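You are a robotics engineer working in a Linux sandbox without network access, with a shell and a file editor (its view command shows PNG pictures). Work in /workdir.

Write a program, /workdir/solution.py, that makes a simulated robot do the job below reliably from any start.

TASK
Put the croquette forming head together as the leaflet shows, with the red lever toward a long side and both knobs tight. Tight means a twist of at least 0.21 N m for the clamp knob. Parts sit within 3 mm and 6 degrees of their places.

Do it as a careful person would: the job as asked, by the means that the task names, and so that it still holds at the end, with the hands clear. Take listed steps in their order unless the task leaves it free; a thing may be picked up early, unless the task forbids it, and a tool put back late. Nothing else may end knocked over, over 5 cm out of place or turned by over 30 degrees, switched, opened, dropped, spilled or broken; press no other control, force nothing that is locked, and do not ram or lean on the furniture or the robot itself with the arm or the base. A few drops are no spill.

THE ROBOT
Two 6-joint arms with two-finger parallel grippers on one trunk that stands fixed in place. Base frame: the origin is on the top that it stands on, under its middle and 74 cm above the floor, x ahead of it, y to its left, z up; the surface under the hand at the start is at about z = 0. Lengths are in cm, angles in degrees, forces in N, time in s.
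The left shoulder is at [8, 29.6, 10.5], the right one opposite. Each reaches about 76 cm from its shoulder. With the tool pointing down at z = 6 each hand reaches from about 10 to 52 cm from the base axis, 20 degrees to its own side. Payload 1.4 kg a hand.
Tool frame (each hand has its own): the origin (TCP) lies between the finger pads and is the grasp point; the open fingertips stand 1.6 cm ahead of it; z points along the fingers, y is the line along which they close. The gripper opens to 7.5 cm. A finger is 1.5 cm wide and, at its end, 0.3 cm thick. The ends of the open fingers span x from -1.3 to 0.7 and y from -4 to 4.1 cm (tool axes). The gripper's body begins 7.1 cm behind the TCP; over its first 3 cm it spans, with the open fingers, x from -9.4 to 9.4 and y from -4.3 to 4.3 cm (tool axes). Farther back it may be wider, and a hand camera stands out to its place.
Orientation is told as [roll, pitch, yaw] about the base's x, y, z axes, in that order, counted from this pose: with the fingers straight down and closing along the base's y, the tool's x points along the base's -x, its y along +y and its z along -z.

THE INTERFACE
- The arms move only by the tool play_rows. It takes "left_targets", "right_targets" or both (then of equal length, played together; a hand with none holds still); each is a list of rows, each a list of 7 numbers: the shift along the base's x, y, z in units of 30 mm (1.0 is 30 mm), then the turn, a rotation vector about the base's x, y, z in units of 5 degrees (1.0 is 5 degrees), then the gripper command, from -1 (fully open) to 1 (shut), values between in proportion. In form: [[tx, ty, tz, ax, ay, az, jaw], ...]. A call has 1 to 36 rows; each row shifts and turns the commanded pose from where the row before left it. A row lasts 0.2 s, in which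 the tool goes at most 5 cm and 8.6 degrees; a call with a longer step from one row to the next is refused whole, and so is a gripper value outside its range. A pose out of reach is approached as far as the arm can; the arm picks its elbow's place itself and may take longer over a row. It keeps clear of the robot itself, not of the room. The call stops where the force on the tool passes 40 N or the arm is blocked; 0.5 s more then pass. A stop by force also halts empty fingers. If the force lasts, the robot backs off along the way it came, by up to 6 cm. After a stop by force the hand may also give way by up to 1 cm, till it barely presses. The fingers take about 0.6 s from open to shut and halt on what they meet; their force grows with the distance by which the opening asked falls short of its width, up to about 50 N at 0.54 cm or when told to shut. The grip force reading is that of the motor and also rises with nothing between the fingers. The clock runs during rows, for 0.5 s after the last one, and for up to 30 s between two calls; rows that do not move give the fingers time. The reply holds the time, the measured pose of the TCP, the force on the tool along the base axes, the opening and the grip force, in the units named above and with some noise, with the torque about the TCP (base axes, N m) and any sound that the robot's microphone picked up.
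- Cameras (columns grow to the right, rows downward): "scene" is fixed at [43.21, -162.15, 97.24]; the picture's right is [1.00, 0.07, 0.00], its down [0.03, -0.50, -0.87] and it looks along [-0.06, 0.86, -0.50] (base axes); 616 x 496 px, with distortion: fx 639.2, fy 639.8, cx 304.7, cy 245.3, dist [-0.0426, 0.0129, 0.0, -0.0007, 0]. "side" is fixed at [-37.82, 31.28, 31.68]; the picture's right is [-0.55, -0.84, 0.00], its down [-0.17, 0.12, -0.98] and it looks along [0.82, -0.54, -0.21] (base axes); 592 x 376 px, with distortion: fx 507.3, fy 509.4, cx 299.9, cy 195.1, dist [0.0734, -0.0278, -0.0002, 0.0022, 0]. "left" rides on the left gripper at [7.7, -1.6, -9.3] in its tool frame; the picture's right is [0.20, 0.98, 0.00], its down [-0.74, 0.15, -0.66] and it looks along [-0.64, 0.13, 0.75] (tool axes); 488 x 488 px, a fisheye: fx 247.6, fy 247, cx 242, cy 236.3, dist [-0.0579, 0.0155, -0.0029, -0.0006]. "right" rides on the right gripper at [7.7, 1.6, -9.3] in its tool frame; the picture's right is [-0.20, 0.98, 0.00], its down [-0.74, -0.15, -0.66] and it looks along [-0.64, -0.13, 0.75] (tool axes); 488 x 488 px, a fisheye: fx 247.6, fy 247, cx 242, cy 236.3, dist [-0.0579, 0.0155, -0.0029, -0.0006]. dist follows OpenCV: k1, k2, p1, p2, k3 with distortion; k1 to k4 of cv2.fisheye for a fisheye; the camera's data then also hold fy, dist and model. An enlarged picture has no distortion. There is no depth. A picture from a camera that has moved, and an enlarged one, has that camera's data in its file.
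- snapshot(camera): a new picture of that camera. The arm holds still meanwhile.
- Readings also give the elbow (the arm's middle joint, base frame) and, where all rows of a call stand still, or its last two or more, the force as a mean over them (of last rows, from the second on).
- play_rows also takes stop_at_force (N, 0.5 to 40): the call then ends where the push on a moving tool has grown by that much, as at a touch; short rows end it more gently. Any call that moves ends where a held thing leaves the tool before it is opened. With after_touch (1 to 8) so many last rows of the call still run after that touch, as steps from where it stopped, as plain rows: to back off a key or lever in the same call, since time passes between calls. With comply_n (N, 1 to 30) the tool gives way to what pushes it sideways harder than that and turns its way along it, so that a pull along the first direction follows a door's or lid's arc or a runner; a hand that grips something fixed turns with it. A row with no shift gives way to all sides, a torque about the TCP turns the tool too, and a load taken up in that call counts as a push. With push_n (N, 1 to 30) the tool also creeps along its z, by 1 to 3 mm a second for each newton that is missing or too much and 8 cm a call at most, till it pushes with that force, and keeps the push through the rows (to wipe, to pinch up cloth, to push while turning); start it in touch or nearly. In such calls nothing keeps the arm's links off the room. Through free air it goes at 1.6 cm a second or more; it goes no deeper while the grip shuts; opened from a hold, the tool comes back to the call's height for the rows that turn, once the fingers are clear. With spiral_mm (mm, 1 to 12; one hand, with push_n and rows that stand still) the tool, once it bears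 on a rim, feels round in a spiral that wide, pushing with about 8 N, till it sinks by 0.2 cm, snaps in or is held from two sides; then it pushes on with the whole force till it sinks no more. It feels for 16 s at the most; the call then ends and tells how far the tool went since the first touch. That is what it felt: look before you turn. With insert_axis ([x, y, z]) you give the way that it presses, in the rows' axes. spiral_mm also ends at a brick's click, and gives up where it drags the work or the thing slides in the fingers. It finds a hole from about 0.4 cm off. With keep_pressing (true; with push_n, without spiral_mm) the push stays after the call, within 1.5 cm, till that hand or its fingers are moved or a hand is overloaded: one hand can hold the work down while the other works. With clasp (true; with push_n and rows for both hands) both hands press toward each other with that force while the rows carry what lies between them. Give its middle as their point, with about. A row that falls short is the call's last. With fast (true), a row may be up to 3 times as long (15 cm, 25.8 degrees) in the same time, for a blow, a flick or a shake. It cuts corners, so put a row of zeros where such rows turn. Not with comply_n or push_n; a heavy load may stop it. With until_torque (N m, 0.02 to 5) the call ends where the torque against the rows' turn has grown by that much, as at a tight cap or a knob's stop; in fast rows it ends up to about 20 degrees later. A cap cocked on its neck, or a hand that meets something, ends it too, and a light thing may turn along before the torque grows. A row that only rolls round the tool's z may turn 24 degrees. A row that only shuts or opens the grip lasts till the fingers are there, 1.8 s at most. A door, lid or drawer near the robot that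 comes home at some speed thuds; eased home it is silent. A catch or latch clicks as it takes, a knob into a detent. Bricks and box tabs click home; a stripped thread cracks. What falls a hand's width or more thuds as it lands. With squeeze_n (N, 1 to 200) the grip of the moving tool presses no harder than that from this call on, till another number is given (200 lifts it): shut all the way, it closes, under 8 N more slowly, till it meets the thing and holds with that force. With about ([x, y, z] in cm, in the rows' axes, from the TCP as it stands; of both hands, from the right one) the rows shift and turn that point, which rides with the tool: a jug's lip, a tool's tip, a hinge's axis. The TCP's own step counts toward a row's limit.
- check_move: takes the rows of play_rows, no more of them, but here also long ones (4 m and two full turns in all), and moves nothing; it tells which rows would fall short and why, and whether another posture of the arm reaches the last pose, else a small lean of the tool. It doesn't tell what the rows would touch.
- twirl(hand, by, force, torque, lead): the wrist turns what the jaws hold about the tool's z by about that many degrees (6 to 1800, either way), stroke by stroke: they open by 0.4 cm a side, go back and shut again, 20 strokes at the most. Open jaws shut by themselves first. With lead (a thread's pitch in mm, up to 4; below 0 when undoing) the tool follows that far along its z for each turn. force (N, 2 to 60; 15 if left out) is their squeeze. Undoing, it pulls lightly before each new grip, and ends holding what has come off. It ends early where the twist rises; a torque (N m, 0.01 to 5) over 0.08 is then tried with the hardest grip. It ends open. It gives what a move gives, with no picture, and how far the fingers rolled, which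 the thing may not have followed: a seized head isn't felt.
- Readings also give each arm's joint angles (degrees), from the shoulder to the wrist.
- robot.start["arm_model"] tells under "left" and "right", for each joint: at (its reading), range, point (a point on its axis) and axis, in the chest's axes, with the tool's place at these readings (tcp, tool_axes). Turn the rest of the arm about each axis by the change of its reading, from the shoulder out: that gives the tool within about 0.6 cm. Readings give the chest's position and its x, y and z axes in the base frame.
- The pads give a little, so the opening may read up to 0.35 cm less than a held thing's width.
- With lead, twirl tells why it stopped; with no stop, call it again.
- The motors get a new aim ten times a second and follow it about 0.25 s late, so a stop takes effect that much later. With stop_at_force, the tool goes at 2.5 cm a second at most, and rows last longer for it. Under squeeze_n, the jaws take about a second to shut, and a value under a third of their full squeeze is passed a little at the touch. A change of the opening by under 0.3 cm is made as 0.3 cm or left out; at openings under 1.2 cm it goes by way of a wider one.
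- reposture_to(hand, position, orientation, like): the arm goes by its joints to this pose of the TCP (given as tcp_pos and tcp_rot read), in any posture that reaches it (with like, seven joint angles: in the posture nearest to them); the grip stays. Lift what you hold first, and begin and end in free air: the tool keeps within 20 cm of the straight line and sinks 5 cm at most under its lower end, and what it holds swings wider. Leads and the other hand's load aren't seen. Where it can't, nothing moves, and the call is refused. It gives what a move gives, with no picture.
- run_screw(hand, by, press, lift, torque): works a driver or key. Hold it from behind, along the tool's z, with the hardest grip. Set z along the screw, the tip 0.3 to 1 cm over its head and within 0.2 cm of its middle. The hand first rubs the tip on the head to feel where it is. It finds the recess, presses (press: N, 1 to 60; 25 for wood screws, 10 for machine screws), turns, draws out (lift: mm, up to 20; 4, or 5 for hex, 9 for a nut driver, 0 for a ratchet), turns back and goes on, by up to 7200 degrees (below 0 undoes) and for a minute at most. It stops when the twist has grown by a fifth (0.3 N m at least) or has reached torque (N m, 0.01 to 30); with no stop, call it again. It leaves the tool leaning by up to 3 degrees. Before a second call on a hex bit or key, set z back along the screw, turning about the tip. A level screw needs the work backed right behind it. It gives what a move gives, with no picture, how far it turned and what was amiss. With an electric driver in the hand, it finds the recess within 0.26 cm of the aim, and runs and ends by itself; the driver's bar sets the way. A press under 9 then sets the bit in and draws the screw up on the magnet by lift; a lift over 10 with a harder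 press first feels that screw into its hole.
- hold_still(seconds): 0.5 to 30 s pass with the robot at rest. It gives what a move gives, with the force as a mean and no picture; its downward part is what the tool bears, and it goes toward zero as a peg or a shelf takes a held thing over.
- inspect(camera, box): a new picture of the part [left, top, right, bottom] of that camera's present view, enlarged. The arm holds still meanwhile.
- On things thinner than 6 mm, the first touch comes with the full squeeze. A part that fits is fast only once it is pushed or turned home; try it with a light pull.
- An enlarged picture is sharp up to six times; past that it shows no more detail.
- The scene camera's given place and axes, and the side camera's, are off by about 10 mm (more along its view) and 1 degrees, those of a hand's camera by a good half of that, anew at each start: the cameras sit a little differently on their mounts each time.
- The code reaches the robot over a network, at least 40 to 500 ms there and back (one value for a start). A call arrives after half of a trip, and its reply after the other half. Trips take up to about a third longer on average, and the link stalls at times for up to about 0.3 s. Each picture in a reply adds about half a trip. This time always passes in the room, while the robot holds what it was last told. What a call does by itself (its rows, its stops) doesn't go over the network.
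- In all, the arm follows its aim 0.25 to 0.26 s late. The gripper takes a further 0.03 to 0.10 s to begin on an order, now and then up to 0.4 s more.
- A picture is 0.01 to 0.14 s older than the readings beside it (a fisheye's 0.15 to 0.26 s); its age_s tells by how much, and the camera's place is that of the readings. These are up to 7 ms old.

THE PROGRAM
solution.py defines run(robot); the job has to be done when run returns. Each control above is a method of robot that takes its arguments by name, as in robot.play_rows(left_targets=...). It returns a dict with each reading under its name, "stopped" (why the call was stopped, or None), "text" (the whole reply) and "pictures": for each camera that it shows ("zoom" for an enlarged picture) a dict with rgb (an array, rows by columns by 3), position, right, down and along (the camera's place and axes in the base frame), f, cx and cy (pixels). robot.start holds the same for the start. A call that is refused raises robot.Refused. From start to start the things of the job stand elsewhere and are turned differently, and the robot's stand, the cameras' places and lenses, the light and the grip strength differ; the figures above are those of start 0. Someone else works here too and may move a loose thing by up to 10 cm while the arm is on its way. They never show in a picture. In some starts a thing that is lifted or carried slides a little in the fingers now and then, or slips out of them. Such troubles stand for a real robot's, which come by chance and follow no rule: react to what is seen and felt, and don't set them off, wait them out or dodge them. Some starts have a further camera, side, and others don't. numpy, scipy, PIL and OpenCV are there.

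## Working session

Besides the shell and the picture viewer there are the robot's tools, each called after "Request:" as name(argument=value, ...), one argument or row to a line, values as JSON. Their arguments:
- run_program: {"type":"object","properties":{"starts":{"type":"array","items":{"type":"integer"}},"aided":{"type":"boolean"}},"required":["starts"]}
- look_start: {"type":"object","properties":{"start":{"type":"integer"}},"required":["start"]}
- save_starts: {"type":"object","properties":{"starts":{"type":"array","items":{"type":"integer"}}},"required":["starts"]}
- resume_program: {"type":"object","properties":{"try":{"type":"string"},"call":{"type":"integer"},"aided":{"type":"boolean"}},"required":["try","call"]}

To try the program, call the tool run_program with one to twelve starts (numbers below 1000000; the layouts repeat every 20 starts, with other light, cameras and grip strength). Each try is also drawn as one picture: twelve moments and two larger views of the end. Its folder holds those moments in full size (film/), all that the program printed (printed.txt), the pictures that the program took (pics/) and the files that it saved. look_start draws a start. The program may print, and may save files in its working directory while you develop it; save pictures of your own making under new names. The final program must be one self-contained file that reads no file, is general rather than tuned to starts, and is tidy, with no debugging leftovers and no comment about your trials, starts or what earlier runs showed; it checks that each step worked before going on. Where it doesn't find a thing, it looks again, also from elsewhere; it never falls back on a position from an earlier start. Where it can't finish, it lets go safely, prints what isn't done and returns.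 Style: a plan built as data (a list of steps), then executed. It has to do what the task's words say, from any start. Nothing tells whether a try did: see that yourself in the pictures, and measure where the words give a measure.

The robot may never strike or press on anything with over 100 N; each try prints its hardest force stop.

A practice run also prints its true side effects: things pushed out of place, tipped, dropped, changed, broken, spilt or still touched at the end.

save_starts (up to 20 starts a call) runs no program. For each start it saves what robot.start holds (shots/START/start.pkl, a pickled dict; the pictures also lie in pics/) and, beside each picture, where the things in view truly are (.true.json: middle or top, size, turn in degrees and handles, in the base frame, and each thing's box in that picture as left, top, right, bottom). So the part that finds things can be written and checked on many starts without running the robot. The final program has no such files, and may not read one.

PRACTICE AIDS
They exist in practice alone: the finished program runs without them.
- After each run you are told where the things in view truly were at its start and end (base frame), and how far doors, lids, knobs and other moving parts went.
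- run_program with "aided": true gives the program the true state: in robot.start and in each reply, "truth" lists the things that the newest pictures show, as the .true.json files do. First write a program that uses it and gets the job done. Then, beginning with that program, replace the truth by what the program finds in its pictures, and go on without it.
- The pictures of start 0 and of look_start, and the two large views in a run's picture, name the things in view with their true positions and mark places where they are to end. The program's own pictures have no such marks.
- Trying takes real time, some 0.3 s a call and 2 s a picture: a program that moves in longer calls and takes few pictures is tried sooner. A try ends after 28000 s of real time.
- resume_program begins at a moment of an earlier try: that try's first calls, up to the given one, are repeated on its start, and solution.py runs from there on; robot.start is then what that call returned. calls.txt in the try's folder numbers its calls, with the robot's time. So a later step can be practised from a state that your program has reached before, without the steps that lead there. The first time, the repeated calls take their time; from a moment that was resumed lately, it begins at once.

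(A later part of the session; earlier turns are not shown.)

Request:
run_program(
  starts=[0,1,2,3,4,5,9,10,11,12,14,16],
  aided=true,
)

```text
start 0: the program ran to its end; ended at 1210 s after 607 calls; force stops 0; side effects: none; picture: runs/026_start0/film.png
truly, at the start (base frame, cm): forming head plate middle [46.4, -19.6, 3.6], turned -47.0 degrees; iris jaw middle [26.9, -16.0, 1.5], turned -10.0 degrees; iris jaw middle [22.2, 13.5, 1.5], turned -157.0 degrees; iris jaw middle [34.5, -26.8, 1.5], turned -51.0 degrees; iris jaw middle [19.4, -24.0, 1.5], turned -50.0 degrees; iris jaw middle [37.2, -5.9, 1.5], turned -114.0 degrees; iris jaw middle [17.6, 3.3, 1.5], turned 127.0 degrees; drive ring middle [55.5, -37.0, 1.7], turned 128.0 degrees; bridge plate middle [28.1, -36.5, 0.5], turned -54.0 degrees; dough nozzle middle [63.2, -17.0, 1.7], turned -35.0 degrees; filling tube middle [65.5, -22.4, 2.2], turned -57.0 degrees; spacer sleeve middle [50.6, -8.5, 1.6], turned -139.0 degrees; spacer sleeve middle [44.9, -33.3, 1.6], turned 29.0 degrees; clamp knob middle [38.4, 5.9, 0.9], turned 59.0 degrees; clamp knob middle [26.8, 1.6, 0.9], turned 175.0 degrees; forming head leaflet middle [56.6, 11.5, 13.3], turned -44.0 degrees
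truly, at the end (base frame, cm): forming head plate middle [46.4, -19.6, 3.6], turned -47.0 degrees; iris jaw middle [49.0, -21.2, 3.1], turned -46.0 degrees; iris jaw middle [43.6, -18.1, 3.1], turned 133.0 degrees; iris jaw middle [46.3, -22.8, 3.1], turned -106.0 degrees; iris jaw middle [46.3, -16.5, 3.1], turned 73.0 degrees; iris jaw middle [43.6, -21.2, 3.1], turned -167.0 degrees; iris jaw middle [49.0, -18.1, 3.1], turned 14.0 degrees; drive ring middle [47.9, -18.2, 4.7], turned 133.0 degrees; bridge plate middle [46.4, -19.6, 5.3], turned -47.0 degrees; dough nozzle middle [69.5, -21.3, 1.7], turned 118.0 degrees; filling tube middle [65.5, -22.4, 2.2], turned -57.0 degrees; spacer sleeve middle [41.1, -13.9, 3.2], turned 179.0 degrees; spacer sleeve middle [51.8, -25.3, 3.2], turned 42.0 degrees; clamp knob middle [51.7, -25.3, 7.4], turned 19.0 degrees; clamp knob middle [41.0, -14.0, 7.4], turned 143.0 degrees
jaw 1 on its pin: something has been moved
drive ring over the pegs: dropped
first sleeve on its stud: dropped
first knob on its stud: dropped
nozzle in the bridge: dropped
nozzle in the bridge: the nozzle is not where it was
nozzle in the bridge: the hand cannot get at the nozzle
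nozzle in the bridge: the hand cannot get at the nozzle
nozzle in the bridge: the hand cannot get at the nozzle
nozzle in the bridge: the hand cannot get at the nozzle
nozzle in the bridge: the hand cannot get at the nozzle
Not done: nozzle in the bridge; filling tube in the nozzle
calls 607 time 1877 cpu 167 MB 470

start 1: the program ran to its end; ended at 1151 s after 548 calls; force stops 0; side effects: none; picture: runs/026_start1/film.png
truly, at the start (base frame, cm): forming head plate middle [42.2, -20.5, 3.6], turned -44.0 degrees; iris jaw middle [7.5, -11.6, 1.5], turned 111.0 degrees; iris jaw middle [13.0, -1.9, 1.5], turned 78.0 degrees; iris jaw middle [27.2, 0.6, 1.5], turned 85.0 degrees; iris jaw middle [14.2, -23.8, 1.5], turned 109.0 degrees; iris jaw middle [39.3, -1.2, 1.5], turned -12.0 degrees; iris jaw middle [32.4, 7.3, 1.5], turned -135.0 degrees; drive ring middle [56.6, -32.1, 1.7], turned 131.0 degrees; bridge plate middle [35.1, -42.4, 0.5], turned -44.0 degrees; dough nozzle middle [66.1, -18.2, 1.7], turned -145.0 degrees; filling tube middle [21.9, -22.2, 2.2], turned -55.0 degrees; spacer sleeve middle [49.0, -9.3, 1.6], turned 158.0 degrees; spacer sleeve middle [33.4, -27.0, 1.6], turned 145.0 degrees; clamp knob middle [23.8, -7.9, 0.9], turned -16.0 degrees; clamp knob middle [41.5, -37.3, 0.9], turned -32.0 degrees; forming head leaflet middle [53.6, 9.8, 13.3], turned -45.0 degrees
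truly, at the end (base frame, cm): forming head plate middle [42.2, -20.5, 3.6], turned -44.0 degrees; iris jaw middle [39.4, -19.0, 3.1], turned 135.0 degrees; iris jaw middle [45.0, -22.0, 3.1], turned -44.0 degrees; iris jaw middle [44.8, -18.8, 3.1], turned 16.0 degrees; iris jaw middle [42.0, -17.4, 3.1], turned 75.0 degrees; iris jaw middle [42.3, -23.7, 3.1], turned -104.0 degrees; iris jaw middle [39.5, -22.2, 3.1], turned -165.0 degrees; drive ring middle [43.7, -19.0, 4.7], turned 136.0 degrees; bridge plate middle [42.2, -20.5, 5.3], turned -44.0 degrees; dough nozzle middle [42.1, -20.5, 6.6], turned -146.0 degrees; filling tube middle [42.0, -20.4, 7.5], turned -44.0 degrees; spacer sleeve middle [36.6, -15.0, 3.2], turned 130.0 degrees; spacer sleeve middle [47.8, -25.9, 3.2], turned 147.0 degrees; clamp knob middle [47.8, -25.9, 7.4], turned -59.0 degrees; clamp knob middle [36.6, -15.0, 7.4], turned 11.0 degrees
jaw 2 on its pin: dropped
jaw 4 on its pin: something has been moved
first sleeve on its stud: dropped
nozzle in the bridge: dropped
filling tube in the nozzle: dropped
The forming head is put together.
calls 548 time 1770 cpu 112 MB 466

start 2: the program ran to its end; ended at 1577 s after 788 calls; force stops 0; side effects: none; picture: runs/026_start2/film.png
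truly, at the start (base frame, cm): forming head plate middle [38.0, -13.6, 3.6], turned -56.0 degrees; iris jaw middle [19.2, -8.4, 1.5], turned 74.0 degrees; iris jaw middle [24.2, 13.9, 1.5], turned 123.0 degrees; iris jaw middle [20.2, 6.0, 1.5], turned -125.0 degrees; iris jaw middle [12.4, -17.8, 1.5], turned -93.0 degrees; iris jaw middle [34.7, 8.2, 1.5], turned -38.0 degrees; iris jaw middle [27.7, -0.3, 1.5], turned 39.0 degrees; drive ring middle [59.6, -24.7, 1.7], turned 125.0 degrees; bridge plate middle [22.7, -25.8, 0.5], turned 49.0 degrees; dough nozzle middle [66.9, -10.6, 1.7], turned 17.0 degrees; filling tube middle [31.8, -27.3, 2.2], turned -80.0 degrees; spacer sleeve middle [40.1, -39.0, 1.6], turned -29.0 degrees; spacer sleeve middle [47.5, -40.7, 1.6], turned -107.0 degrees; clamp knob middle [42.1, 2.6, 0.9], turned -163.0 degrees; clamp knob middle [49.3, -1.3, 0.9], turned 59.0 degrees; forming head leaflet middle [53.9, 15.5, 13.3], turned -46.0 degrees
truly, at the end (base frame, cm): forming head plate middle [38.0, -13.6, 3.6], turned -56.0 degrees; iris jaw middle [40.8, -12.6, 3.1], turned 6.0 degrees; iris jaw middle [38.4, -10.6, 3.1], turned 64.0 degrees; iris jaw middle [35.5, -11.7, 3.1], turned 124.0 degrees; iris jaw middle [35.0, -14.8, 3.1], turned -176.0 degrees; iris jaw middle [37.4, -16.8, 3.1], turned -115.0 degrees; iris jaw middle [40.3, -15.7, 3.1], turned -55.0 degrees; drive ring middle [39.8, -12.5, 4.7], turned 124.0 degrees; bridge plate middle [37.9, -13.6, 5.3], turned -56.0 degrees; dough nozzle middle [66.9, -10.6, 1.7], turned 17.0 degrees; filling tube middle [31.8, -27.3, 2.2], turned -80.0 degrees; spacer sleeve middle [42.3, -20.1, 3.2], turned -4.0 degrees; spacer sleeve middle [33.6, -7.2, 3.2],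 turned -55.0 degrees; clamp knob middle [33.6, -7.2, 6.7], turned 45.0 degrees; clamp knob middle [42.3, -20.1, 7.4], turned 37.0 degrees
jaw 3 on its pin: something has been moved
jaw 4 on its pin: dropped
drive ring over the pegs: dropped
first sleeve on its stud: dropped
first knob on its stud: dropped
second knob on its stud: the knob does not sit right
second knob on its stud: the knob does not sit right
second knob on its stud: the knob does not sit right
second knob on its stud: the knob does not sit right
second knob on its stud: the knob does not sit right
second knob on its stud: the knob does not sit right
second knob on its stud: the knob does not sit right
Not done: second knob on its stud; nozzle in the bridge; filling tube in the nozzle
calls 788 time 2409 cpu 129 MB 471

start 3: the program ran to its end; ended at 1492 s after 686 calls; force stops 0; side effects: none; picture: runs/026_start3/film.png
truly, at the start (base frame, cm): forming head plate middle [46.1, -14.4, 3.6], turned -117.0 degrees; iris jaw middle [41.5, 8.2, 1.5], turned -30.0 degrees; iris jaw middle [30.3, -9.6, 1.5], turned 81.0 degrees; iris jaw middle [16.9, 11.4, 1.5], turned -27.0 degrees; iris jaw middle [17.4, -2.9, 1.5], turned -142.0 degrees; iris jaw middle [34.1, 2.5, 1.5], turned 74.0 degrees; iris jaw middle [28.4, 10.5, 1.5], turned -120.0 degrees; drive ring middle [54.6, -32.4, 1.7], turned -35.0 degrees; bridge plate middle [26.0, -34.9, 0.5], turned -56.0 degrees; dough nozzle middle [43.8, -41.7, 1.7], turned 77.0 degrees; filling tube middle [15.2, -10.5, 2.2], turned 80.0 degrees; spacer sleeve middle [51.6, -0.4, 1.6], turned -73.0 degrees; spacer sleeve middle [32.0, -26.6, 1.6], turned -62.0 degrees; clamp knob middle [32.1, 16.1, 0.9], turned 51.0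 degrees; clamp knob middle [60.8, -18.4, 0.9], turned 67.0 degrees; forming head leaflet middle [53.7, 16.9, 13.3], turned -45.0 degrees
truly, at the end (base frame, cm): forming head plate middle [46.1, -14.4, 3.6], turned -118.0 degrees; iris jaw middle [48.3, -16.4, 3.1], turned -56.0 degrees; iris jaw middle [43.1, -15.4, 3.1], turned -179.0 degrees; iris jaw middle [45.4, -17.4, 3.1], turned -115.0 degrees; iris jaw middle [43.6, -12.3, 3.1], turned 118.0 degrees; iris jaw middle [46.6, -11.3, 3.1], turned 61.0 degrees; iris jaw middle [49.0, -13.4, 3.1], turned 4.0 degrees; drive ring middle [48.0, -15.3, 4.7], turned 62.0 degrees; bridge plate middle [46.1, -14.3, 5.3], turned 62.0 degrees; dough nozzle middle [46.0, -14.3, 6.6], turned 118.0 degrees; filling tube middle [14.1, -12.6, 1.1], turned 130.0 degrees; spacer sleeve middle [49.7, -7.4, 3.2], turned -66.0 degrees; spacer sleeve middle [42.5, -21.3, 3.2], turned -55.0 degrees; clamp knob middle [42.5, -21.3, 7.4], turned 3.0 degrees; clamp knob middle [49.7, -7.4, 7.4], turned 74.0 degrees
drive ring over the pegs: dropped
second sleeve on its stud: dropped
bridge on the studs: dropped
filling tube in the nozzle: dropped
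filling tube in the nozzle: the hand cannot get at the tube
filling tube in the nozzle: the hand cannot get at the tube
filling tube in the nozzle: the hand cannot get at the tube
filling tube in the nozzle: the hand cannot get at the tube
filling tube in the nozzle: the hand cannot get at the tube
filling tube in the nozzle: the hand cannot get at the tube
Not done: filling tube in the nozzle
calls 686 time 2192 cpu 144 MB 471

start 4: the program ran to its end; ended at 1532 s after 710 calls; force stops 0; side effects: none; picture: runs/026_start4/film.png
truly, at the start (base frame, cm): forming head plate middle [45.2, -30.2, 3.6], turned -43.0 degrees; iris jaw middle [29.5, -3.8, 1.5], turned 144.0 degrees; iris jaw middle [35.9, 1.5, 1.5], turned 52.0 degrees; iris jaw middle [25.1, -10.3, 1.5], turned 133.0 degrees; iris jaw middle [28.2, -22.9, 1.5], turned 39.0 degrees; iris jaw middle [33.7, -15.7, 1.5], turned -124.0 degrees; iris jaw middle [42.2, -4.8, 1.5], turned 151.0 degrees; drive ring middle [61.3, -39.9, 1.7], turned 131.0 degrees; bridge plate middle [27.0, -43.6, 0.5], turned 7.0 degrees; dough nozzle middle [61.3, -24.3, 1.7], turned -49.0 degrees; filling tube middle [56.1, -19.1, 2.2], turned -61.0 degrees; spacer sleeve middle [48.4, -44.7, 1.6], turned -179.0 degrees; spacer sleeve middle [41.6, -55.5, 1.6], turned 146.0 degrees; clamp knob middle [23.6, -27.9, 0.9], turned 165.0 degrees; clamp knob middle [46.3, -12.2, 0.9], turned 172.0 degrees; forming head leaflet middle [61.7, 2.1, 13.3], turned -45.0 degrees
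truly, at the end (base frame, cm): forming head plate middle [45.2, -30.2, 3.6], turned -43.0 degrees; iris jaw middle [42.4, -28.8, 3.1], turned 138.0 degrees; iris jaw middle [40.5, -12.6, 1.4], turned 12.0 degrees; iris jaw middle [48.0, -31.6, 3.1], turned -42.0 degrees; iris jaw middle [45.4, -33.3, 3.1], turned -103.0 degrees; iris jaw middle [42.6, -31.9, 3.1], turned -162.0 degrees; iris jaw middle [47.8, -28.5, 3.1], turned 17.0 degrees; drive ring middle [61.3, -39.9, 1.7], turned 131.0 degrees; bridge plate middle [27.0, -43.6, 0.5], turned 7.0 degrees; dough nozzle middle [61.3, -24.3, 1.7], turned -49.0 degrees; filling tube middle [56.1, -19.1, 2.2], turned -61.0 degrees; spacer sleeve middle [48.4, -44.7, 1.6], turned -179.0 degrees; spacer sleeve middle [41.6, -55.5, 1.6], turned 146.0 degrees; clamp knob middle [23.6, -27.9, 0.9], turned 165.0 degrees; clamp knob middle [46.3, -12.2, 0.9], turned 172.0 degrees
jaw 2 on its pin: something has been moved
jaw 3 on its pin: dropped
jaw 6 on its pin: no jaw was found
jaw 6 on its pin: no jaw was found
jaw 6 on its pin: no jaw was found
jaw 6 on its pin: no jaw was found
jaw 6 on its pin: no jaw was found
jaw 6 on its pin: no jaw was found
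jaw 6 on its pin: no jaw was found
Not done: jaw 6 on its pin; drive ring over the pegs; first sleeve on its stud; second sleeve on its stud; bridge on the studs; first knob on its stud; second knob on its stud; nozzle in the bridge; filling tube in the nozzle
calls 710 time 2009 cpu 219 MB 463

start 5: the program ran to its end; ended at 884 s after 423 calls; force stops 0; side effects: none; picture: runs/026_start5/film.png
truly, at the start (base frame, cm): forming head plate middle [36.1, -13.5, 3.6], turned -48.0 degrees; iris jaw middle [12.6, -15.3, 1.5], turned 110.0 degrees; iris jaw middle [33.5, 13.3, 1.5], turned -151.0 degrees; iris jaw middle [18.6, -2.1, 1.5], turned 46.0 degrees; iris jaw middle [25.9, 6.0, 1.5], turned 35.0 degrees; iris jaw middle [10.9, 12.6, 1.5], turned -18.0 degrees; iris jaw middle [50.3, -4.0, 1.5], turned -133.0 degrees; drive ring middle [51.0, -23.6, 1.7], turned 137.0 degrees; bridge plate middle [30.3, -38.6, 0.5], turned 147.0 degrees; dough nozzle middle [58.2, -13.4, 1.7], turned 174.0 degrees; filling tube middle [56.5, -6.8, 2.2], turned 28.0 degrees; spacer sleeve middle [61.0, -25.8, 1.6], turned 93.0 degrees; spacer sleeve middle [20.7, -13.1, 1.6], turned -107.0 degrees; clamp knob middle [24.1, -17.3, 0.9], turned 156.0 degrees; clamp knob middle [44.0, 0.5, 0.9], turned 142.0 degrees; forming head leaflet middle [53.6, 16.9, 13.3], turned -45.0 degrees
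truly, at the end (base frame, cm): forming head plate middle [36.1, -13.5, 3.6], turned -48.0 degrees; iris jaw middle [33.5, -11.9, 3.1], turned 132.0 degrees; iris jaw middle [33.5, 13.3, 1.5], turned -151.0 degrees; iris jaw middle [38.8, -15.2, 3.1], turned -48.0 degrees; iris jaw middle [35.9, -16.7, 3.1], turned -107.0 degrees; iris jaw middle [33.3, -15.0, 3.1], turned -168.0 degrees; iris jaw middle [44.5, -8.3, 2.0], turned -92.0 degrees; drive ring middle [51.0, -23.6, 1.7], turned 137.0 degrees; bridge plate middle [30.3, -38.6, 0.5], turned 147.0 degrees; dough nozzle middle [58.2, -13.4, 1.7], turned 174.0 degrees; filling tube middle [56.5, -6.8, 2.2], turned 28.0 degrees; spacer sleeve middle [61.0, -25.8, 1.6], turned 93.0 degrees; spacer sleeve middle [20.7, -13.1, 1.6], turned -107.0 degrees; clamp knob middle [24.1, -17.3, 0.9], turned 156.0 degrees; clamp knob middle [44.0, 0.5, 0.9], turned 142.0 degrees
jaw 3 on its pin: something has been moved
jaw 5 on its pin: dropped
jaw 5 on its pin: the jaw is not where it was
jaw 5 on its pin: the jaw is not where it was
jaw 5 on its pin: the jaw is not where it was
jaw 5 on its pin: the jaw is not where it was
jaw 5 on its pin: the jaw is not where it was
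jaw 5 on its pin: the jaw is not where it was
Not done: jaw 5 on its pin; jaw 6 on its pin; drive ring over the pegs; first sleeve on its stud; second sleeve on its stud; bridge on the studs; first knob on its stud; second knob on its stud; nozzle in the bridge; filling tube in the nozzle
calls 423 time 1271 cpu 131 MB 469

start 9: the program ran to its end; ended at 1186 s after 570 calls; force stops 0; side effects: none; picture: runs/026_start9/film.png
truly, at the start (base frame, cm): forming head plate middle [42.0, -12.5, 3.6], turned -34.0 degrees; iris jaw middle [15.9, -20.0, 1.5], turned -102.0 degrees; iris jaw middle [18.8, 1.5, 1.5], turned 92.0 degrees; iris jaw middle [42.3, 7.1, 1.5], turned -127.0 degrees; iris jaw middle [9.2, -11.9, 1.5], turned 85.0 degrees; iris jaw middle [28.1, 7.5, 1.5], turned -60.0 degrees; iris jaw middle [21.8, -10.0, 1.5], turned 38.0 degrees; drive ring middle [54.8, -24.8, 1.7], turned 135.0 degrees; bridge plate middle [30.5, -21.7, 0.5], turned -42.0 degrees; dough nozzle middle [61.0, -11.3, 1.7], turned 92.0 degrees; filling tube middle [50.6, -2.7, 2.2], turned -109.0 degrees; spacer sleeve middle [43.4, -32.2, 1.6], turned 106.0 degrees; spacer sleeve middle [50.2, -35.0, 1.6], turned 38.0 degrees; clamp knob middle [27.1, 18.9, 0.9], turned 167.0 degrees; clamp knob middle [24.3, -26.2, 0.9], turned -179.0 degrees; forming head leaflet middle [53.6, 16.9, 13.3], turned -45.0 degrees
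truly, at the end (base frame, cm): forming head plate middle [41.9, -12.5, 3.6], turned -34.0 degrees; iris jaw middle [38.9, -11.6, 3.1], turned 145.0 degrees; iris jaw middle [44.2, -10.4, 3.1], turned 26.0 degrees; iris jaw middle [41.2, -9.5, 3.1], turned 85.0 degrees; iris jaw middle [44.9, -13.5, 3.1], turned -34.0 degrees; iris jaw middle [39.6, -14.7, 3.1], turned -154.0 degrees; iris jaw middle [42.6, -15.6, 3.1], turned -94.0 degrees; drive ring middle [43.1, -10.7, 4.7], turned 146.0 degrees; bridge plate middle [41.9, -12.5, 5.3], turned -34.0 degrees; dough nozzle middle [41.9, -12.5, 6.6], turned 56.0 degrees; filling tube middle [41.9, -12.4, 7.5], turned -103.0 degrees; spacer sleeve middle [35.5, -8.1, 3.2], turned 139.0 degrees; spacer sleeve middle [48.5, -16.8, 3.2], turned 64.0 degrees; clamp knob middle [35.5, -8.1, 7.4], turned 139.0 degrees; clamp knob middle [48.4, -16.8, 7.4], turned -158.0 degrees
jaw 6 on its pin: dropped
drive ring over the pegs: dropped
first sleeve on its stud: something has been moved
bridge on the studs: dropped
filling tube in the nozzle: dropped
The forming head is put together.
calls 570 time 1833 cpu 104 MB 466

start 10: the program ran to its end; ended at 1133 s after 563 calls; force stops 0; side effects: none; picture: runs/026_start10/film.png
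truly, at the start (base frame, cm): forming head plate middle [39.2, -14.3, 3.6], turned -43.0 degrees; iris jaw middle [12.9, -13.9, 1.5], turned -173.0 degrees; iris jaw middle [19.8, 17.9, 1.5], turned 43.0 degrees; iris jaw middle [16.2, -4.8, 1.5], turned -137.0 degrees; iris jaw middle [26.8, -4.1, 1.5], turned 29.0 degrees; iris jaw middle [42.3, 4.0, 1.5], turned -37.0 degrees; iris jaw middle [29.9, 6.4, 1.5], turned 161.0 degrees; drive ring middle [60.8, -19.9, 1.7], turned 145.0 degrees; bridge plate middle [31.8, -26.4, 0.5], turned -42.0 degrees; dough nozzle middle [47.3, -28.7, 1.7], turned -104.0 degrees; filling tube middle [47.7, -5.0, 2.2], turned 50.0 degrees; spacer sleeve middle [55.6, -32.5, 1.6], turned -150.0 degrees; spacer sleeve middle [27.1, -43.1, 1.6], turned 157.0 degrees; clamp knob middle [54.4, -8.3, 0.9], turned -73.0 degrees; clamp knob middle [33.6, 14.6, 0.9], turned -49.0 degrees; forming head leaflet middle [54.5, 15.8, 13.3], turned -45.0 degrees
truly, at the end (base frame, cm): forming head plate middle [39.2, -14.3, 3.6], turned -43.0 degrees; iris jaw middle [36.4, -12.9, 3.1], turned 136.0 degrees; iris jaw middle [41.8, -12.7, 3.1], turned 18.0 degrees; iris jaw middle [36.6, -16.0, 3.1], turned -163.0 degrees; iris jaw middle [39.3, -17.5, 3.1], turned -102.0 degrees; iris jaw middle [41.9, -15.8, 3.1], turned -42.0 degrees; iris jaw middle [39.0, -11.2, 3.1], turned 76.0 degrees; drive ring middle [40.7, -12.7, 4.7], turned 136.0 degrees; bridge plate middle [39.2, -14.3, 5.3], turned -43.0 degrees; dough nozzle middle [39.2, -14.4, 6.6], turned -78.0 degrees; filling tube middle [39.2, -14.4, 7.5], turned 48.0 degrees; spacer sleeve middle [33.6, -8.9, 3.2], turned 53.0 degrees; spacer sleeve middle [44.9, -19.7, 3.2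], turned -171.0 degrees; clamp knob middle [33.5, -8.9, 7.4], turned -63.0 degrees; clamp knob middle [44.9, -19.7, 7.4], turned -93.0 degrees
jaw 2 on its pin: dropped
second sleeve on its stud: dropped
bridge on the studs: dropped
nozzle in the bridge: dropped
The forming head is put together.
calls 563 time 1793 cpu 99 MB 471

start 11: the program ran to its end; ended at 1313 s after 615 calls; force stops 0; side effects: none; picture: runs/026_start11/film.png
truly, at the start (base frame, cm): forming head plate middle [40.6, -12.2, 3.6], turned -44.0 degrees; iris jaw middle [18.8, -4.4, 1.5], turned -154.0 degrees; iris jaw middle [50.5, -2.2, 1.5], turned -33.0 degrees; iris jaw middle [15.4, -18.4, 1.5], turned -92.0 degrees; iris jaw middle [16.2, 13.0, 1.5], turned -90.0 degrees; iris jaw middle [28.5, -0.9, 1.5], turned -151.0 degrees; iris jaw middle [26.0, 9.3, 1.5], turned 12.0 degrees; drive ring middle [56.7, -25.8, 1.7], turned 129.0 degrees; bridge plate middle [31.1, -18.8, 0.5], turned -43.0 degrees; dough nozzle middle [35.6, -39.5, 1.7], turned -131.0 degrees; filling tube middle [41.4, 2.4, 2.2], turned -105.0 degrees; spacer sleeve middle [44.3, -31.5, 1.6], turned -84.0 degrees; spacer sleeve middle [23.3, -32.8, 1.6], turned 107.0 degrees; clamp knob middle [28.8, -36.5, 0.9], turned 93.0 degrees; clamp knob middle [58.4, -9.1, 0.9], turned 10.0 degrees; forming head leaflet middle [54.1, 15.4, 13.3], turned -45.0 degrees
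truly, at the end (base frame, cm): forming head plate middle [40.5, -12.2, 3.6], turned -44.0 degrees; iris jaw middle [37.7, -10.8, 3.1], turned 136.0 degrees; iris jaw middle [43.1, -10.6, 3.1], turned 17.0 degrees; iris jaw middle [43.3, -13.7, 3.1], turned -42.0 degrees; iris jaw middle [40.3, -9.1, 3.1], turned 76.0 degrees; iris jaw middle [37.9, -13.9, 3.1], turned -164.0 degrees; iris jaw middle [40.6, -15.4, 3.1], turned -102.0 degrees; drive ring middle [41.8, -10.6, 4.7], turned 136.0 degrees; bridge plate middle [40.5, -12.2, 5.3], turned -43.0 degrees; dough nozzle middle [40.5, -12.1, 6.6], turned -89.0 degrees; filling tube middle [40.5, -12.1, 7.5], turned 164.0 degrees; spacer sleeve middle [46.2, -17.6, 3.2], turned -76.0 degrees; spacer sleeve middle [34.9, -6.8, 3.2], turned -175.0 degrees; clamp knob middle [46.2, -17.6, 7.4], turned 125.0 degrees; clamp knob middle [34.9, -6.8, 7.4], turned 36.0 degrees
jaw 2 on its pin: dropped
drive ring over the pegs: dropped
nozzle in the bridge: dropped
filling tube in the nozzle: dropped
The forming head is put together.
calls 615 time 1926 cpu 125 MB 473

start 12: the program ran to its end; ended at 1228 s after 628 calls; force stops 0; side effects: none; picture: runs/026_start12/film.png
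truly, at the start (base frame, cm): forming head plate middle [41.8, -20.0, 3.6], turned -45.0 degrees; iris jaw middle [30.3, 1.9, 1.5], turned 44.0 degrees; iris jaw middle [25.0, -12.2, 1.5], turned 91.0 degrees; iris jaw middle [20.7, -19.0, 1.5], turned -142.0 degrees; iris jaw middle [41.1, -3.2, 1.5], turned -35.0 degrees; iris jaw middle [15.1, -6.9, 1.5], turned 177.0 degrees; iris jaw middle [17.7, 7.3, 1.5], turned -16.0 degrees; drive ring middle [52.1, -36.0, 1.7], turned 119.0 degrees; bridge plate middle [23.9, -34.6, 0.5], turned 64.0 degrees; dough nozzle middle [64.4, -15.8, 1.7], turned -82.0 degrees; filling tube middle [7.3, -4.1, 2.2], turned 38.0 degrees; spacer sleeve middle [34.1, -38.3, 1.6], turned -156.0 degrees; spacer sleeve middle [27.3, -42.8, 1.6], turned -140.0 degrees; clamp knob middle [47.3, -7.9, 0.9], turned 46.0 degrees; clamp knob middle [56.4, -14.1, 0.9], turned -155.0 degrees; forming head leaflet middle [48.5, 13.3, 13.3], turned -48.0 degrees
truly, at the end (base frame, cm): forming head plate middle [41.8, -20.0, 3.6], turned -45.0 degrees; iris jaw middle [44.4, -18.3, 3.1], turned 15.0 degrees; iris jaw middle [41.7, -16.8, 3.1], turned 75.0 degrees; iris jaw middle [39.1, -21.7, 3.1], turned -165.0 degrees; iris jaw middle [44.5, -21.4, 3.1], turned -44.0 degrees; iris jaw middle [39.0, -18.5, 3.1], turned 135.0 degrees; iris jaw middle [41.8, -23.1, 3.1], turned -104.0 degrees; drive ring middle [43.3, -18.4, 4.7], turned 135.0 degrees; bridge plate middle [41.7, -20.0, 5.3], turned -45.0 degrees; dough nozzle middle [65.7, -16.4, 2.0], turned -94.0 degrees; filling tube middle [7.3, -4.1, 2.2], turned 38.0 degrees; spacer sleeve middle [47.3, -25.5, 3.2], turned -142.0 degrees; spacer sleeve middle [36.2, -14.5, 3.2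], turned -150.0 degrees; clamp knob middle [47.3, -25.4, 7.4], turned 9.0 degrees; clamp knob middle [36.2, -14.5, 7.4], turned 85.0 degrees
first sleeve on its stud: dropped
bridge on the studs: dropped
first knob on its stud: dropped
second knob on its stud: the knob is not at its place
nozzle in the bridge: dropped
nozzle in the bridge: the hand cannot get at the nozzle
nozzle in the bridge: the hand cannot get at the nozzle
nozzle in the bridge: the hand cannot get at the nozzle
nozzle in the bridge: the hand cannot get at the nozzle
nozzle in the bridge: the hand cannot get at the nozzle
nozzle in the bridge: the hand cannot get at the nozzle
Not done: nozzle in the bridge; filling tube in the nozzle
calls 628 time 1907 cpu 134 MB 464

start 14: the program ran to its end; ended at 1489 s after 713 calls; force stops 0; side effects: none; picture: runs/026_start14/film.png
truly, at the start (base frame, cm): forming head plate middle [40.7, -14.0, 3.6], turned -48.0 degrees; iris jaw middle [10.0, -7.3, 1.5], turned -150.0 degrees; iris jaw middle [40.8, 7.5, 1.5], turned -17.0 degrees; iris jaw middle [16.2, -23.0, 1.5], turned -10.0 degrees; iris jaw middle [31.3, 10.6, 1.5], turned 46.0 degrees; iris jaw middle [28.4, -3.4, 1.5], turned 170.0 degrees; iris jaw middle [14.1, 2.3, 1.5], turned 153.0 degrees; drive ring middle [57.7, -22.8, 1.7], turned 142.0 degrees; bridge plate middle [27.5, -36.1, 0.5], turned -20.0 degrees; dough nozzle middle [61.8, -8.7, 1.7], turned -143.0 degrees; filling tube middle [28.0, 17.8, 2.2], turned 114.0 degrees; spacer sleeve middle [44.0, -29.1, 1.6], turned 2.0 degrees; spacer sleeve middle [26.1, -15.8, 1.6], turned 151.0 degrees; clamp knob middle [47.9, -0.3, 0.9], turned 114.0 degrees; clamp knob middle [52.5, -5.3, 0.9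], turned 30.0 degrees; forming head leaflet middle [53.0, 18.2, 13.3], turned -45.0 degrees
truly, at the end (base frame, cm): forming head plate middle [40.7, -14.0, 3.6], turned -48.0 degrees; iris jaw middle [40.7, -10.8, 3.1], turned 72.0 degrees; iris jaw middle [40.6, -17.1, 3.1], turned -106.0 degrees; iris jaw middle [43.4, -12.5, 3.1], turned 12.0 degrees; iris jaw middle [43.3, -15.6, 3.1], turned -47.0 degrees; iris jaw middle [38.0, -12.4, 3.1], turned 132.0 degrees; iris jaw middle [37.9, -15.5, 3.1], turned -168.0 degrees; drive ring middle [42.2, -12.5, 4.7], turned 132.0 degrees; bridge plate middle [27.5, -36.1, 0.5], turned -20.0 degrees; dough nozzle middle [61.8, -8.7, 1.7], turned -143.0 degrees; filling tube middle [28.0, 17.8, 2.2], turned 114.0 degrees; spacer sleeve middle [43.0, -23.1, 3.2], turned 10.0 degrees; spacer sleeve middle [46.0, -19.8, 3.2], turned 116.0 degrees; clamp knob middle [47.9, -0.3, 0.9], turned 114.0 degrees; clamp knob middle [52.5, -5.3, 0.9], turned 30.0 degrees
drive ring over the pegs: dropped
second sleeve on its stud: dropped
second sleeve on its stud: no sleeve was found
second sleeve on its stud: no sleeve was found
second sleeve on its stud: the hand cannot get at the sleeve
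second sleeve on its stud: no sleeve was found
second sleeve on its stud: no sleeve was found
second sleeve on its stud: the hand cannot get at the sleeve
Not done: second sleeve on its stud; bridge on the studs; first knob on its stud; second knob on its stud; nozzle in the bridge; filling tube in the nozzle
calls 713 time 2013 cpu 265 MB 461

start 16: the program ran to its end; ended at 1309 s after 678 calls; force stops 0; side effects: none; picture: runs/026_start16/film.png
truly, at the start (base frame, cm): forming head plate middle [40.2, -13.9, 3.6], turned -56.0 degrees; iris jaw middle [22.9, 20.8, 1.5], turned 160.0 degrees; iris jaw middle [12.4, -4.1, 1.5], turned -13.0 degrees; iris jaw middle [20.3, 0.6, 1.5], turned 136.0 degrees; iris jaw middle [9.5, 4.8, 1.5], turned -46.0 degrees; iris jaw middle [36.4, 9.6, 1.5], turned -3.0 degrees; iris jaw middle [23.3, 9.3, 1.5], turned -138.0 degrees; drive ring middle [55.1, -26.9, 1.7], turned 138.0 degrees; bridge plate middle [34.9, -37.1, 0.5], turned -17.0 degrees; dough nozzle middle [60.7, -10.2, 1.7], turned -95.0 degrees; filling tube middle [47.8, 2.1, 2.2], turned 97.0 degrees; spacer sleeve middle [24.5, -18.5, 1.6], turned 46.0 degrees; spacer sleeve middle [65.2, -5.5, 1.6], turned 10.0 degrees; clamp knob middle [19.1, -9.3, 0.9], turned 110.0 degrees; clamp knob middle [19.2, -23.5, 0.9], turned 50.0 degrees; forming head leaflet middle [50.6, 20.1, 13.3], turned -46.0 degrees
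truly, at the end (base frame, cm): forming head plate middle [40.2, -13.9, 3.6], turned -56.0 degrees; iris jaw middle [40.8, -10.8, 3.1], turned 64.0 degrees; iris jaw middle [39.7, -17.0, 3.1], turned -116.0 degrees; iris jaw middle [37.8, -11.9, 3.1], turned 124.0 degrees; iris jaw middle [43.1, -12.8, 3.1], turned 4.0 degrees; iris jaw middle [42.6, -15.9, 3.1], turned -55.0 degrees; iris jaw middle [37.2, -15.0, 3.1], turned -176.0 degrees; drive ring middle [42.0, -12.8, 4.7], turned 123.0 degrees; bridge plate middle [40.2, -13.9, 5.3], turned -56.0 degrees; dough nozzle middle [40.2, -13.9, 6.6], turned -91.0 degrees; filling tube middle [47.9, 2.1, 1.1], turned 120.0 degrees; spacer sleeve middle [44.6, -20.3, 3.2], turned 21.0 degrees; spacer sleeve middle [35.8, -7.4, 3.2], turned 8.0 degrees; clamp knob middle [44.6, -20.3, 7.4], turned 65.0 degrees; clamp knob middle [35.8, -7.4, 7.4], turned 103.0 degrees
jaw 2 on its pin: dropped
jaw 4 on its pin: something has been moved
drive ring over the pegs: dropped
bridge on the studs: the arm stopped (stopped in row 5 (right hand): the held thing left the tool; the commanded pose is now the measured one)
bridge on the studs: dropped
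bridge on the studs: the arm stopped (stopped in row 5 (right hand): the held thing left the tool; the commanded pose is now the measured one)
filling tube in the nozzle: dropped
filling tube in the nozzle: the hand cannot get at the tube
filling tube in the nozzle: the hand cannot get at the tube
filling tube in the nozzle: the hand cannot get at the tube
filling tube in the nozzle: the hand cannot get at the tube
filling tube in the nozzle: the hand cannot get at the tube
filling tube in the nozzle: the hand cannot get at the tube
Not done: filling tube in the nozzle
calls 678 time 1913 cpu 135 MB 474
```

```bash
cd /workdir; awk '/STEP 9 /,/STEP 10 /' runs/026_start16/log.txt | cut -c1-230 | head -70; grep -H DROPPED runs/026_*/log.txt | cut -c1-150
```

```text
 380 1223 STEP 9 bridge on the studs 
 380 1223   pick bridge cost 0.6 az/r [-14.94  27.99] q [-15.  16. 111.  49.  91.   4.] lean 0
 384 1231    fit v136 bridge share 0.84 n 700 [-0.12 -0.05  0.25  0.15 -0.22  0.2 ]
 385 1235    settle [ 0.09 -0.04  0.11 -0.17 -0.44  0.06] [ 3.3 -0.5  1.5] q [-15.  15. 108.  53.  91.   4.] cmd-q [ 0.1  0.3  0.5 -0.4  0.1  0.4]
 386 1236    fit v137 bridge share 0.85 n 700 [ 0.03 -0.03 -0.02  0.01  0.11  0.01]
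 388 1238    lower [-0.09 -0.01  0.05 -0.02 -0.06  0.05] [ 0.1 -0.9  0. ]
 391 1244 TEXT ['stopped in row 5 (right hand): the held thing left the tool; the commanded pose is now the measured one']
 391 1244 STOPPED stopped in row 5 (right hand): the held thing left the tool; the commanded pose is now the [34.78, -37.64, 5.49] w 0.0
 391 1244 TROUBLE bridge on the studs: the arm stopped (stopped in row 5 (right hand): the held thing left the tool; the commanded pose is now the measured one)
 391 1244 STEP 9 bridge on the studs AGAIN
 392 1244   FORGET bridge [ 33.17 -37.16   0.23]
 397 1254 REPLATE [ 0.09 -0.11  0.    0.    0.    0.15]
 397 1254 SEARCH [ 32.96 -37.11   5.7 ]
 403 1268   part bridge [ 33.07 -37.26] 163
 403 1268 SEARCHED []
 403 1268   pick bridge cost 0.6 az/r [-15.03  28.02] q [-15.  16. 111.  49.  91.   4.] lean 0
 406 1273    fit v143 bridge share 0.84 n 700 [-0.16 -0.2   0.24 -0.03 -0.19  0.2 ]
 407 1277    settle [ 0.01  0.03  0.14 -0.04 -0.04 -0.01] [ 1.4 -0.3  1.3] q [-15.  15. 107.  54.  91.   5.] cmd-q [-0.1  0.1  0.2 -0.3 -0.  -0.1]
 408 1278    fit v144 bridge share 0.85 n 700 [ 0.02  0.06  0.01  0.34  0.14 -0.12]
 410 1280    lower [ 0.08 -0.04  0.04  0.26 -0.2   0.01] [0.6 0.  0.4]
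 414 1287    fit v145 bridge share 0.81 n 630 [0.01 0.02 0.02 0.18 0.1  0.11]
 414 1287    fit v145 bridge share 0.81 n 629 [0.01 0.01 0.02 0.1  0.1  0.11]
 414 1287    fit v145 bridge share 0.81 n 629 [0.01 0.01 0.02 0.1  0.1  0.11]
 414 1287   picked w 5.54 hold vs plan [ 0.07 -0.01 -0.01  0.2  -0.21 -0.13]
 416 1290 DROPPED at [ 33.68 -36.13   9.54] plate [ 38.56 -13.45]
 417 1291 TROUBLE bridge on the studs: dropped
 417 1291 STEP 9 bridge on the studs AGAIN
 418 1292   FORGET bridge [ 33.13 -37.11   3.71]
 423 1300 REPLATE [-0.09  0.08  0.    0.    0.    0.04]
 423 1300 SEARCH [ 33.68 -36.06   9.56]
 429 1314   part bridge [ 33.1  -37.25] 162
 429 1314 SEARCHED []
 429 1314   pick bridge cost 0.6 az/r [-14.99  28.04] q [-15.  16. 111.  49.  91.   4.] lean 0
 432 1319    fit v151 bridge share 0.84 n 700 [-0.14 -0.14  0.25 -0.   -0.13  0.25]
 433 1323    settle [-0.06 -0.05  0.09  0.11 -0.03 -0.07] [ 1.1  0.  -0.1] q [-15.  15. 107.  54.  91.   4.] cmd-q [ 0.1  0.2  0.1 -0.3  0.1  0.1]
 434 1324    fit v152 bridge share 0.85 n 700 [ 0.03  0.04  0.01  0.11  0.08 -0.13]
 436 1327    lower [ 0.19 -0.06  0.01  0.17 -0.17  0.06] [ 0.  -0.4  1.3]
 439 1332 TEXT ['stopped in row 5 (right hand): the held thing left the tool; the commanded pose is now the measured one']
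 439 1332 STOPPED stopped in row 5 (right hand): the held thing left the tool; the commanded pose is now the [35.03, -37.66, 5.65] w 0.0
 439 1332 TROUBLE bridge on the studs: the arm stopped (stopped in row 5 (right hand): the held thing left the tool; the commanded pose is now the measured one)
 439 1332 STEP 9 bridge on the studs AGAIN
 440 1333   FORGET bridge [ 33.23 -37.18   0.25]
 445 1343 REPLATE [ 0.04 -0.09  0.    0.    0.    0.06]
 445 1343 SEARCH [ 33.21 -37.13   5.84]
 451 1357   part bridge [ 32.99 -37.34] 163
 451 1357 SEARCHED []
 451 1357   pick bridge cost 0.6 az/r [-15.25  27.97] q [-15.  16. 111.  49.  91.   4.] lean 0
 454 1363    fit v158 bridge share 0.84 n 700 [-0.16 -0.07  0.26  0.21 -0.12  0.28]
 455 1366    settle [ 0.08 -0.01  0.29 -0.16 -0.34 -0.19] [-0.6 -0.5  0.9] q [-15.  15. 107.  54.  91.   4.] cmd-q [-0.   0.4  0.3 -0.3 -0.1 -0.2]
 456 1368    fit v159 bridge share 0.85 n 700 [ 0.06  0.   -0.02  0.12  0.01 -0.06]
 457 1371    settle [-0.06 -0.04  0.09 -0.1   0.07 -0.03] [-2.1  0.9  0.2] q [-15.  15. 108.  54.  91.   4.] cmd-q [ 0.   0.4  0.2 -0.4 -0.2 -0.1]
 458 1372    fit v160 bridge share 0.85 n 700 [ 0.03  0.09  0.01  0.14 -0.04 -0.05]
 460 1375    lower [ 0.01  0.06  0.07  0.03 -0.01  0.02] [-0.7  0.5  0.4]
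 464 1382    fit v161 bridge share 0.80 n 622 [ 0.01  0.02 -0.    0.1  -0.01  0.01]
 464 1382    fit v161 bridge share 0.80 n 622 [ 0.01  0.02 -0.    0.09 -0.01  0.01]
 464 1382    fit v161 bridge share 0.80 n 622 [ 0.01  0.02 -0.    0.09 -0.01  0.01]
 464 1382   picked w 5.54 hold vs plan [-0.04 -0.01  0.03  0.11 -0.09 -0.03]
 466 1389    fit v162 bridge share 0.81 n 627 [ 0.    0.    0.    0.13 -0.12 -0.03]
 466 1390    fit v162 plate share 0.70 n 603 [-0.21  0.33  0.16 -0.71  0.4  -0.62]
 466 1390    fit v162 plate share 0.78 n 310 [ 0.04 -0.05 -0.01  0.01 -0.01  0.47]
 467 1398    settle [-0.11 -0.15 -0.39 -0.48  0.54  0.21] [ 1.9  0.9 -0.2] q [20. 22. 86. 68. 91. 78.] cmd-q [-0.  -0.4  0.2 -0.6 -0.5  0.1]
 468 1400    fit v163 bridge share 0.81 n 625 [-0.    0.    0.    0.02  0.2  -0.02]
 468 1400    fit v163 plate share 0.68 n 615 [-0.07 -0.03  0.16 -0.63  0.24 -0.08]
 468 1401    fit v163 plate share 0.83 n 266 [ 0.04 -0.04 -0.01  0.01 -0.01  0.44]
 468 1401   MISS 0.292 [ 0.03  0.24 -0.39  0.65  0.06  0.36]
 469 1410    settle [-0.03 -0.04 -0.29 -0.14  0.21 -0.04] [ 0.9  0.  -1.8] q [20. 21. 86. 68. 91. 78.] cmd-q [ 0.  -0.4 -0.1 -0.2 -0.4 -0. ]
 470 1411    fit v164 bridge share 0.80 n 626 [-0.    0.    0.    0.01 -0.01 -0.01]
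 470 1411    fit v164 plate share 0.69 n 588 [ 0.02  0.01  0.17 -0.84  0.18  0.02]
 470 1411    fit v164 plate share 0.78 n 296 [ 0.05 -0.04 -0.02  0.    0.01  0.42]
 470 1411   MISS 0.046 [-0.04  0.02 -0.3   0.49  0.04 -0.03]
runs/026_start0/log.txt: 232  657 DROPPED at [ 51.33 -42.29   8.61] plate [ 46.32 -20.23]
runs/026_start0/log.txt: 295  824 DROPPED at [ 46.63 -32.34  11.18] plate [ 46.44 -20.25]
runs/026_start0/log.txt: 407 1301 DROPPED at [26.41  0.61 10.02] plate [ 46.32 -20.49]
runs/026_start0/log.txt: 485 1530 DROPPED at [53.55 -9.19 10.56] plate [ 46.31 -20.31]
runs/026_start1/log.txt:  88  345 DROPPED at [39.21 -3.77 10.78] plate [ 42.95 -20.29]
runs/026_start1/log.txt: 272  915 DROPPED at [ 33.38 -26.95  10.58] plate [ 43.11 -20.24]
runs/026_start1/log.txt: 433 1491 DROPPED at [ 64.19 -17.59  10.38] plate [ 43.04 -20.31]
runs/026_start1/log.txt: 511 1691 DROPPED at [ 30.66 -20.46  13.53] plate [ 43.06 -20.25]
runs/026_start10/log.txt:  89  302 DROPPED at [21.31 -5.97 10.71] plate [ 37.83 -14.49]
runs/026_start10/log.txt: 304 1005 DROPPED at [ 53.34 -32.86  10.34] plate [ 37.95 -14.56]
runs/026_start10/log.txt: 402 1302 DROPPED at [ 30.92 -25.92   9.47] plate [ 37.9  -14.44]
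runs/026_start10/log.txt: 504 1657 DROPPED at [ 44.73 -26.36  13.54] plate [ 37.9 -14.3]
runs/026_start11/log.txt:  93  336 DROPPED at [32.45 -5.5  13.34] plate [ 40.13 -12.26]
runs/026_start11/log.txt: 238  688 DROPPED at [ 52.98 -30.35   9.84] plate [ 40.06 -12.25]
runs/026_start11/log.txt: 470 1588 DROPPED at [ 40.84 -20.93  14.41] plate [ 40.15 -12.08]
runs/026_start11/log.txt: 525 1703 DROPPED at [40.1   0.92 12.4 ] plate [ 40.13 -12.17]
runs/026_start12/log.txt: 243  691 DROPPED at [ 42.51 -33.43  11.67] plate [ 42.24 -20.32]
runs/026_start12/log.txt: 349 1174 DROPPED at [ 26.83 -33.24   9.35] plate [ 42.16 -20.27]
runs/026_start12/log.txt: 402 1299 DROPPED at [ 55.25 -15.55  11.1 ] plate [ 42.04 -20.39]
runs/026_start12/log.txt: 536 1690 DROPPED at [ 60.71 -14.53  11.  ] plate [ 42.13 -20.35]
runs/026_start14/log.txt: 206  586 DROPPED at [ 55.49 -22.54   9.44] plate [ 42.49 -14.68]
runs/026_start14/log.txt: 285  774 DROPPED at [ 40.32 -13.76  12.04] plate [ 42.46 -14.7 ]
runs/026_start16/log.txt:  91  317 DROPPED at [34.05 -8.73 13.45] plate [ 38.43 -13.61]
runs/026_start16/log.txt: 254  694 DROPPED at [ 45.23 -17.44  12.08] plate [ 38.65 -13.7 ]
runs/026_start16/log.txt: 416 1290 DROPPED at [ 33.68 -36.13   9.54] plate [ 38.56 -13.45]
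runs/026_start16/log.txt: 586 1713 DROPPED at [44.06 -1.4  13.24] plate [ 38.54 -13.64]
runs/026_start2/log.txt: 148  513 DROPPED at [31.39 -4.35 13.45] plate [ 37.17 -13.48]
runs/026_start2/log.txt: 269  797 DROPPED at [ 47.84 -21.39  12.16] plate [ 37.14 -13.41]
runs/026_start2/log.txt: 330 1117 DROPPED at [ 41.15 -32.21  10.87] plate [ 37.21 -13.5 ]
runs/026_start2/log.txt: 444 1497 DROPPED at [42.86 -8.6  12.  ] plate [ 36.99 -13.56]
runs/026_start3/log.txt: 244  797 DROPPED at [ 48.32 -17.67  11.46] plate [ 45.11 -13.6 ]
runs/026_start3/log.txt: 399 1461 DROPPED at [48.33 -7.02 14.1 ] plate [ 45.37 -13.77]
runs/026_start3/log.txt: 449 1590 DROPPED at [ 34.18 -28.7   10.7 ] plate [ 45.39 -13.55]
runs/026_start3/log.txt: 594 1965 DROPPED at [ 14.76 -10.28  12.7 ] plate [ 45.36 -13.6 ]
runs/026_start4/log.txt: 129  391 DROPPED at [ 41.35 -12.47  10.62] plate [ 43.7  -29.52]
runs/026_start5/log.txt: 171  552 DROPPED at [ 42.63 -10.81  11.46] plate [ 36.21 -13.81]
runs/026_start9/log.txt: 194  609 DROPPED at [40.89 -2.33 11.12] plate [ 43.11 -12.44]
runs/026_start9/log.txt: 245  726 DROPPED at [ 48.33 -20.33  12.09] plate [ 43.12 -12.56]
runs/026_start9/log.txt: 377 1316 DROPPED at [ 40.24 -14.83  11.97] plate [ 43.1  -12.34]
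runs/026_start9/log.txt: 531 1748 DROPPED at [50.28 -3.23 13.99] plate [ 43.05 -12.42]
```

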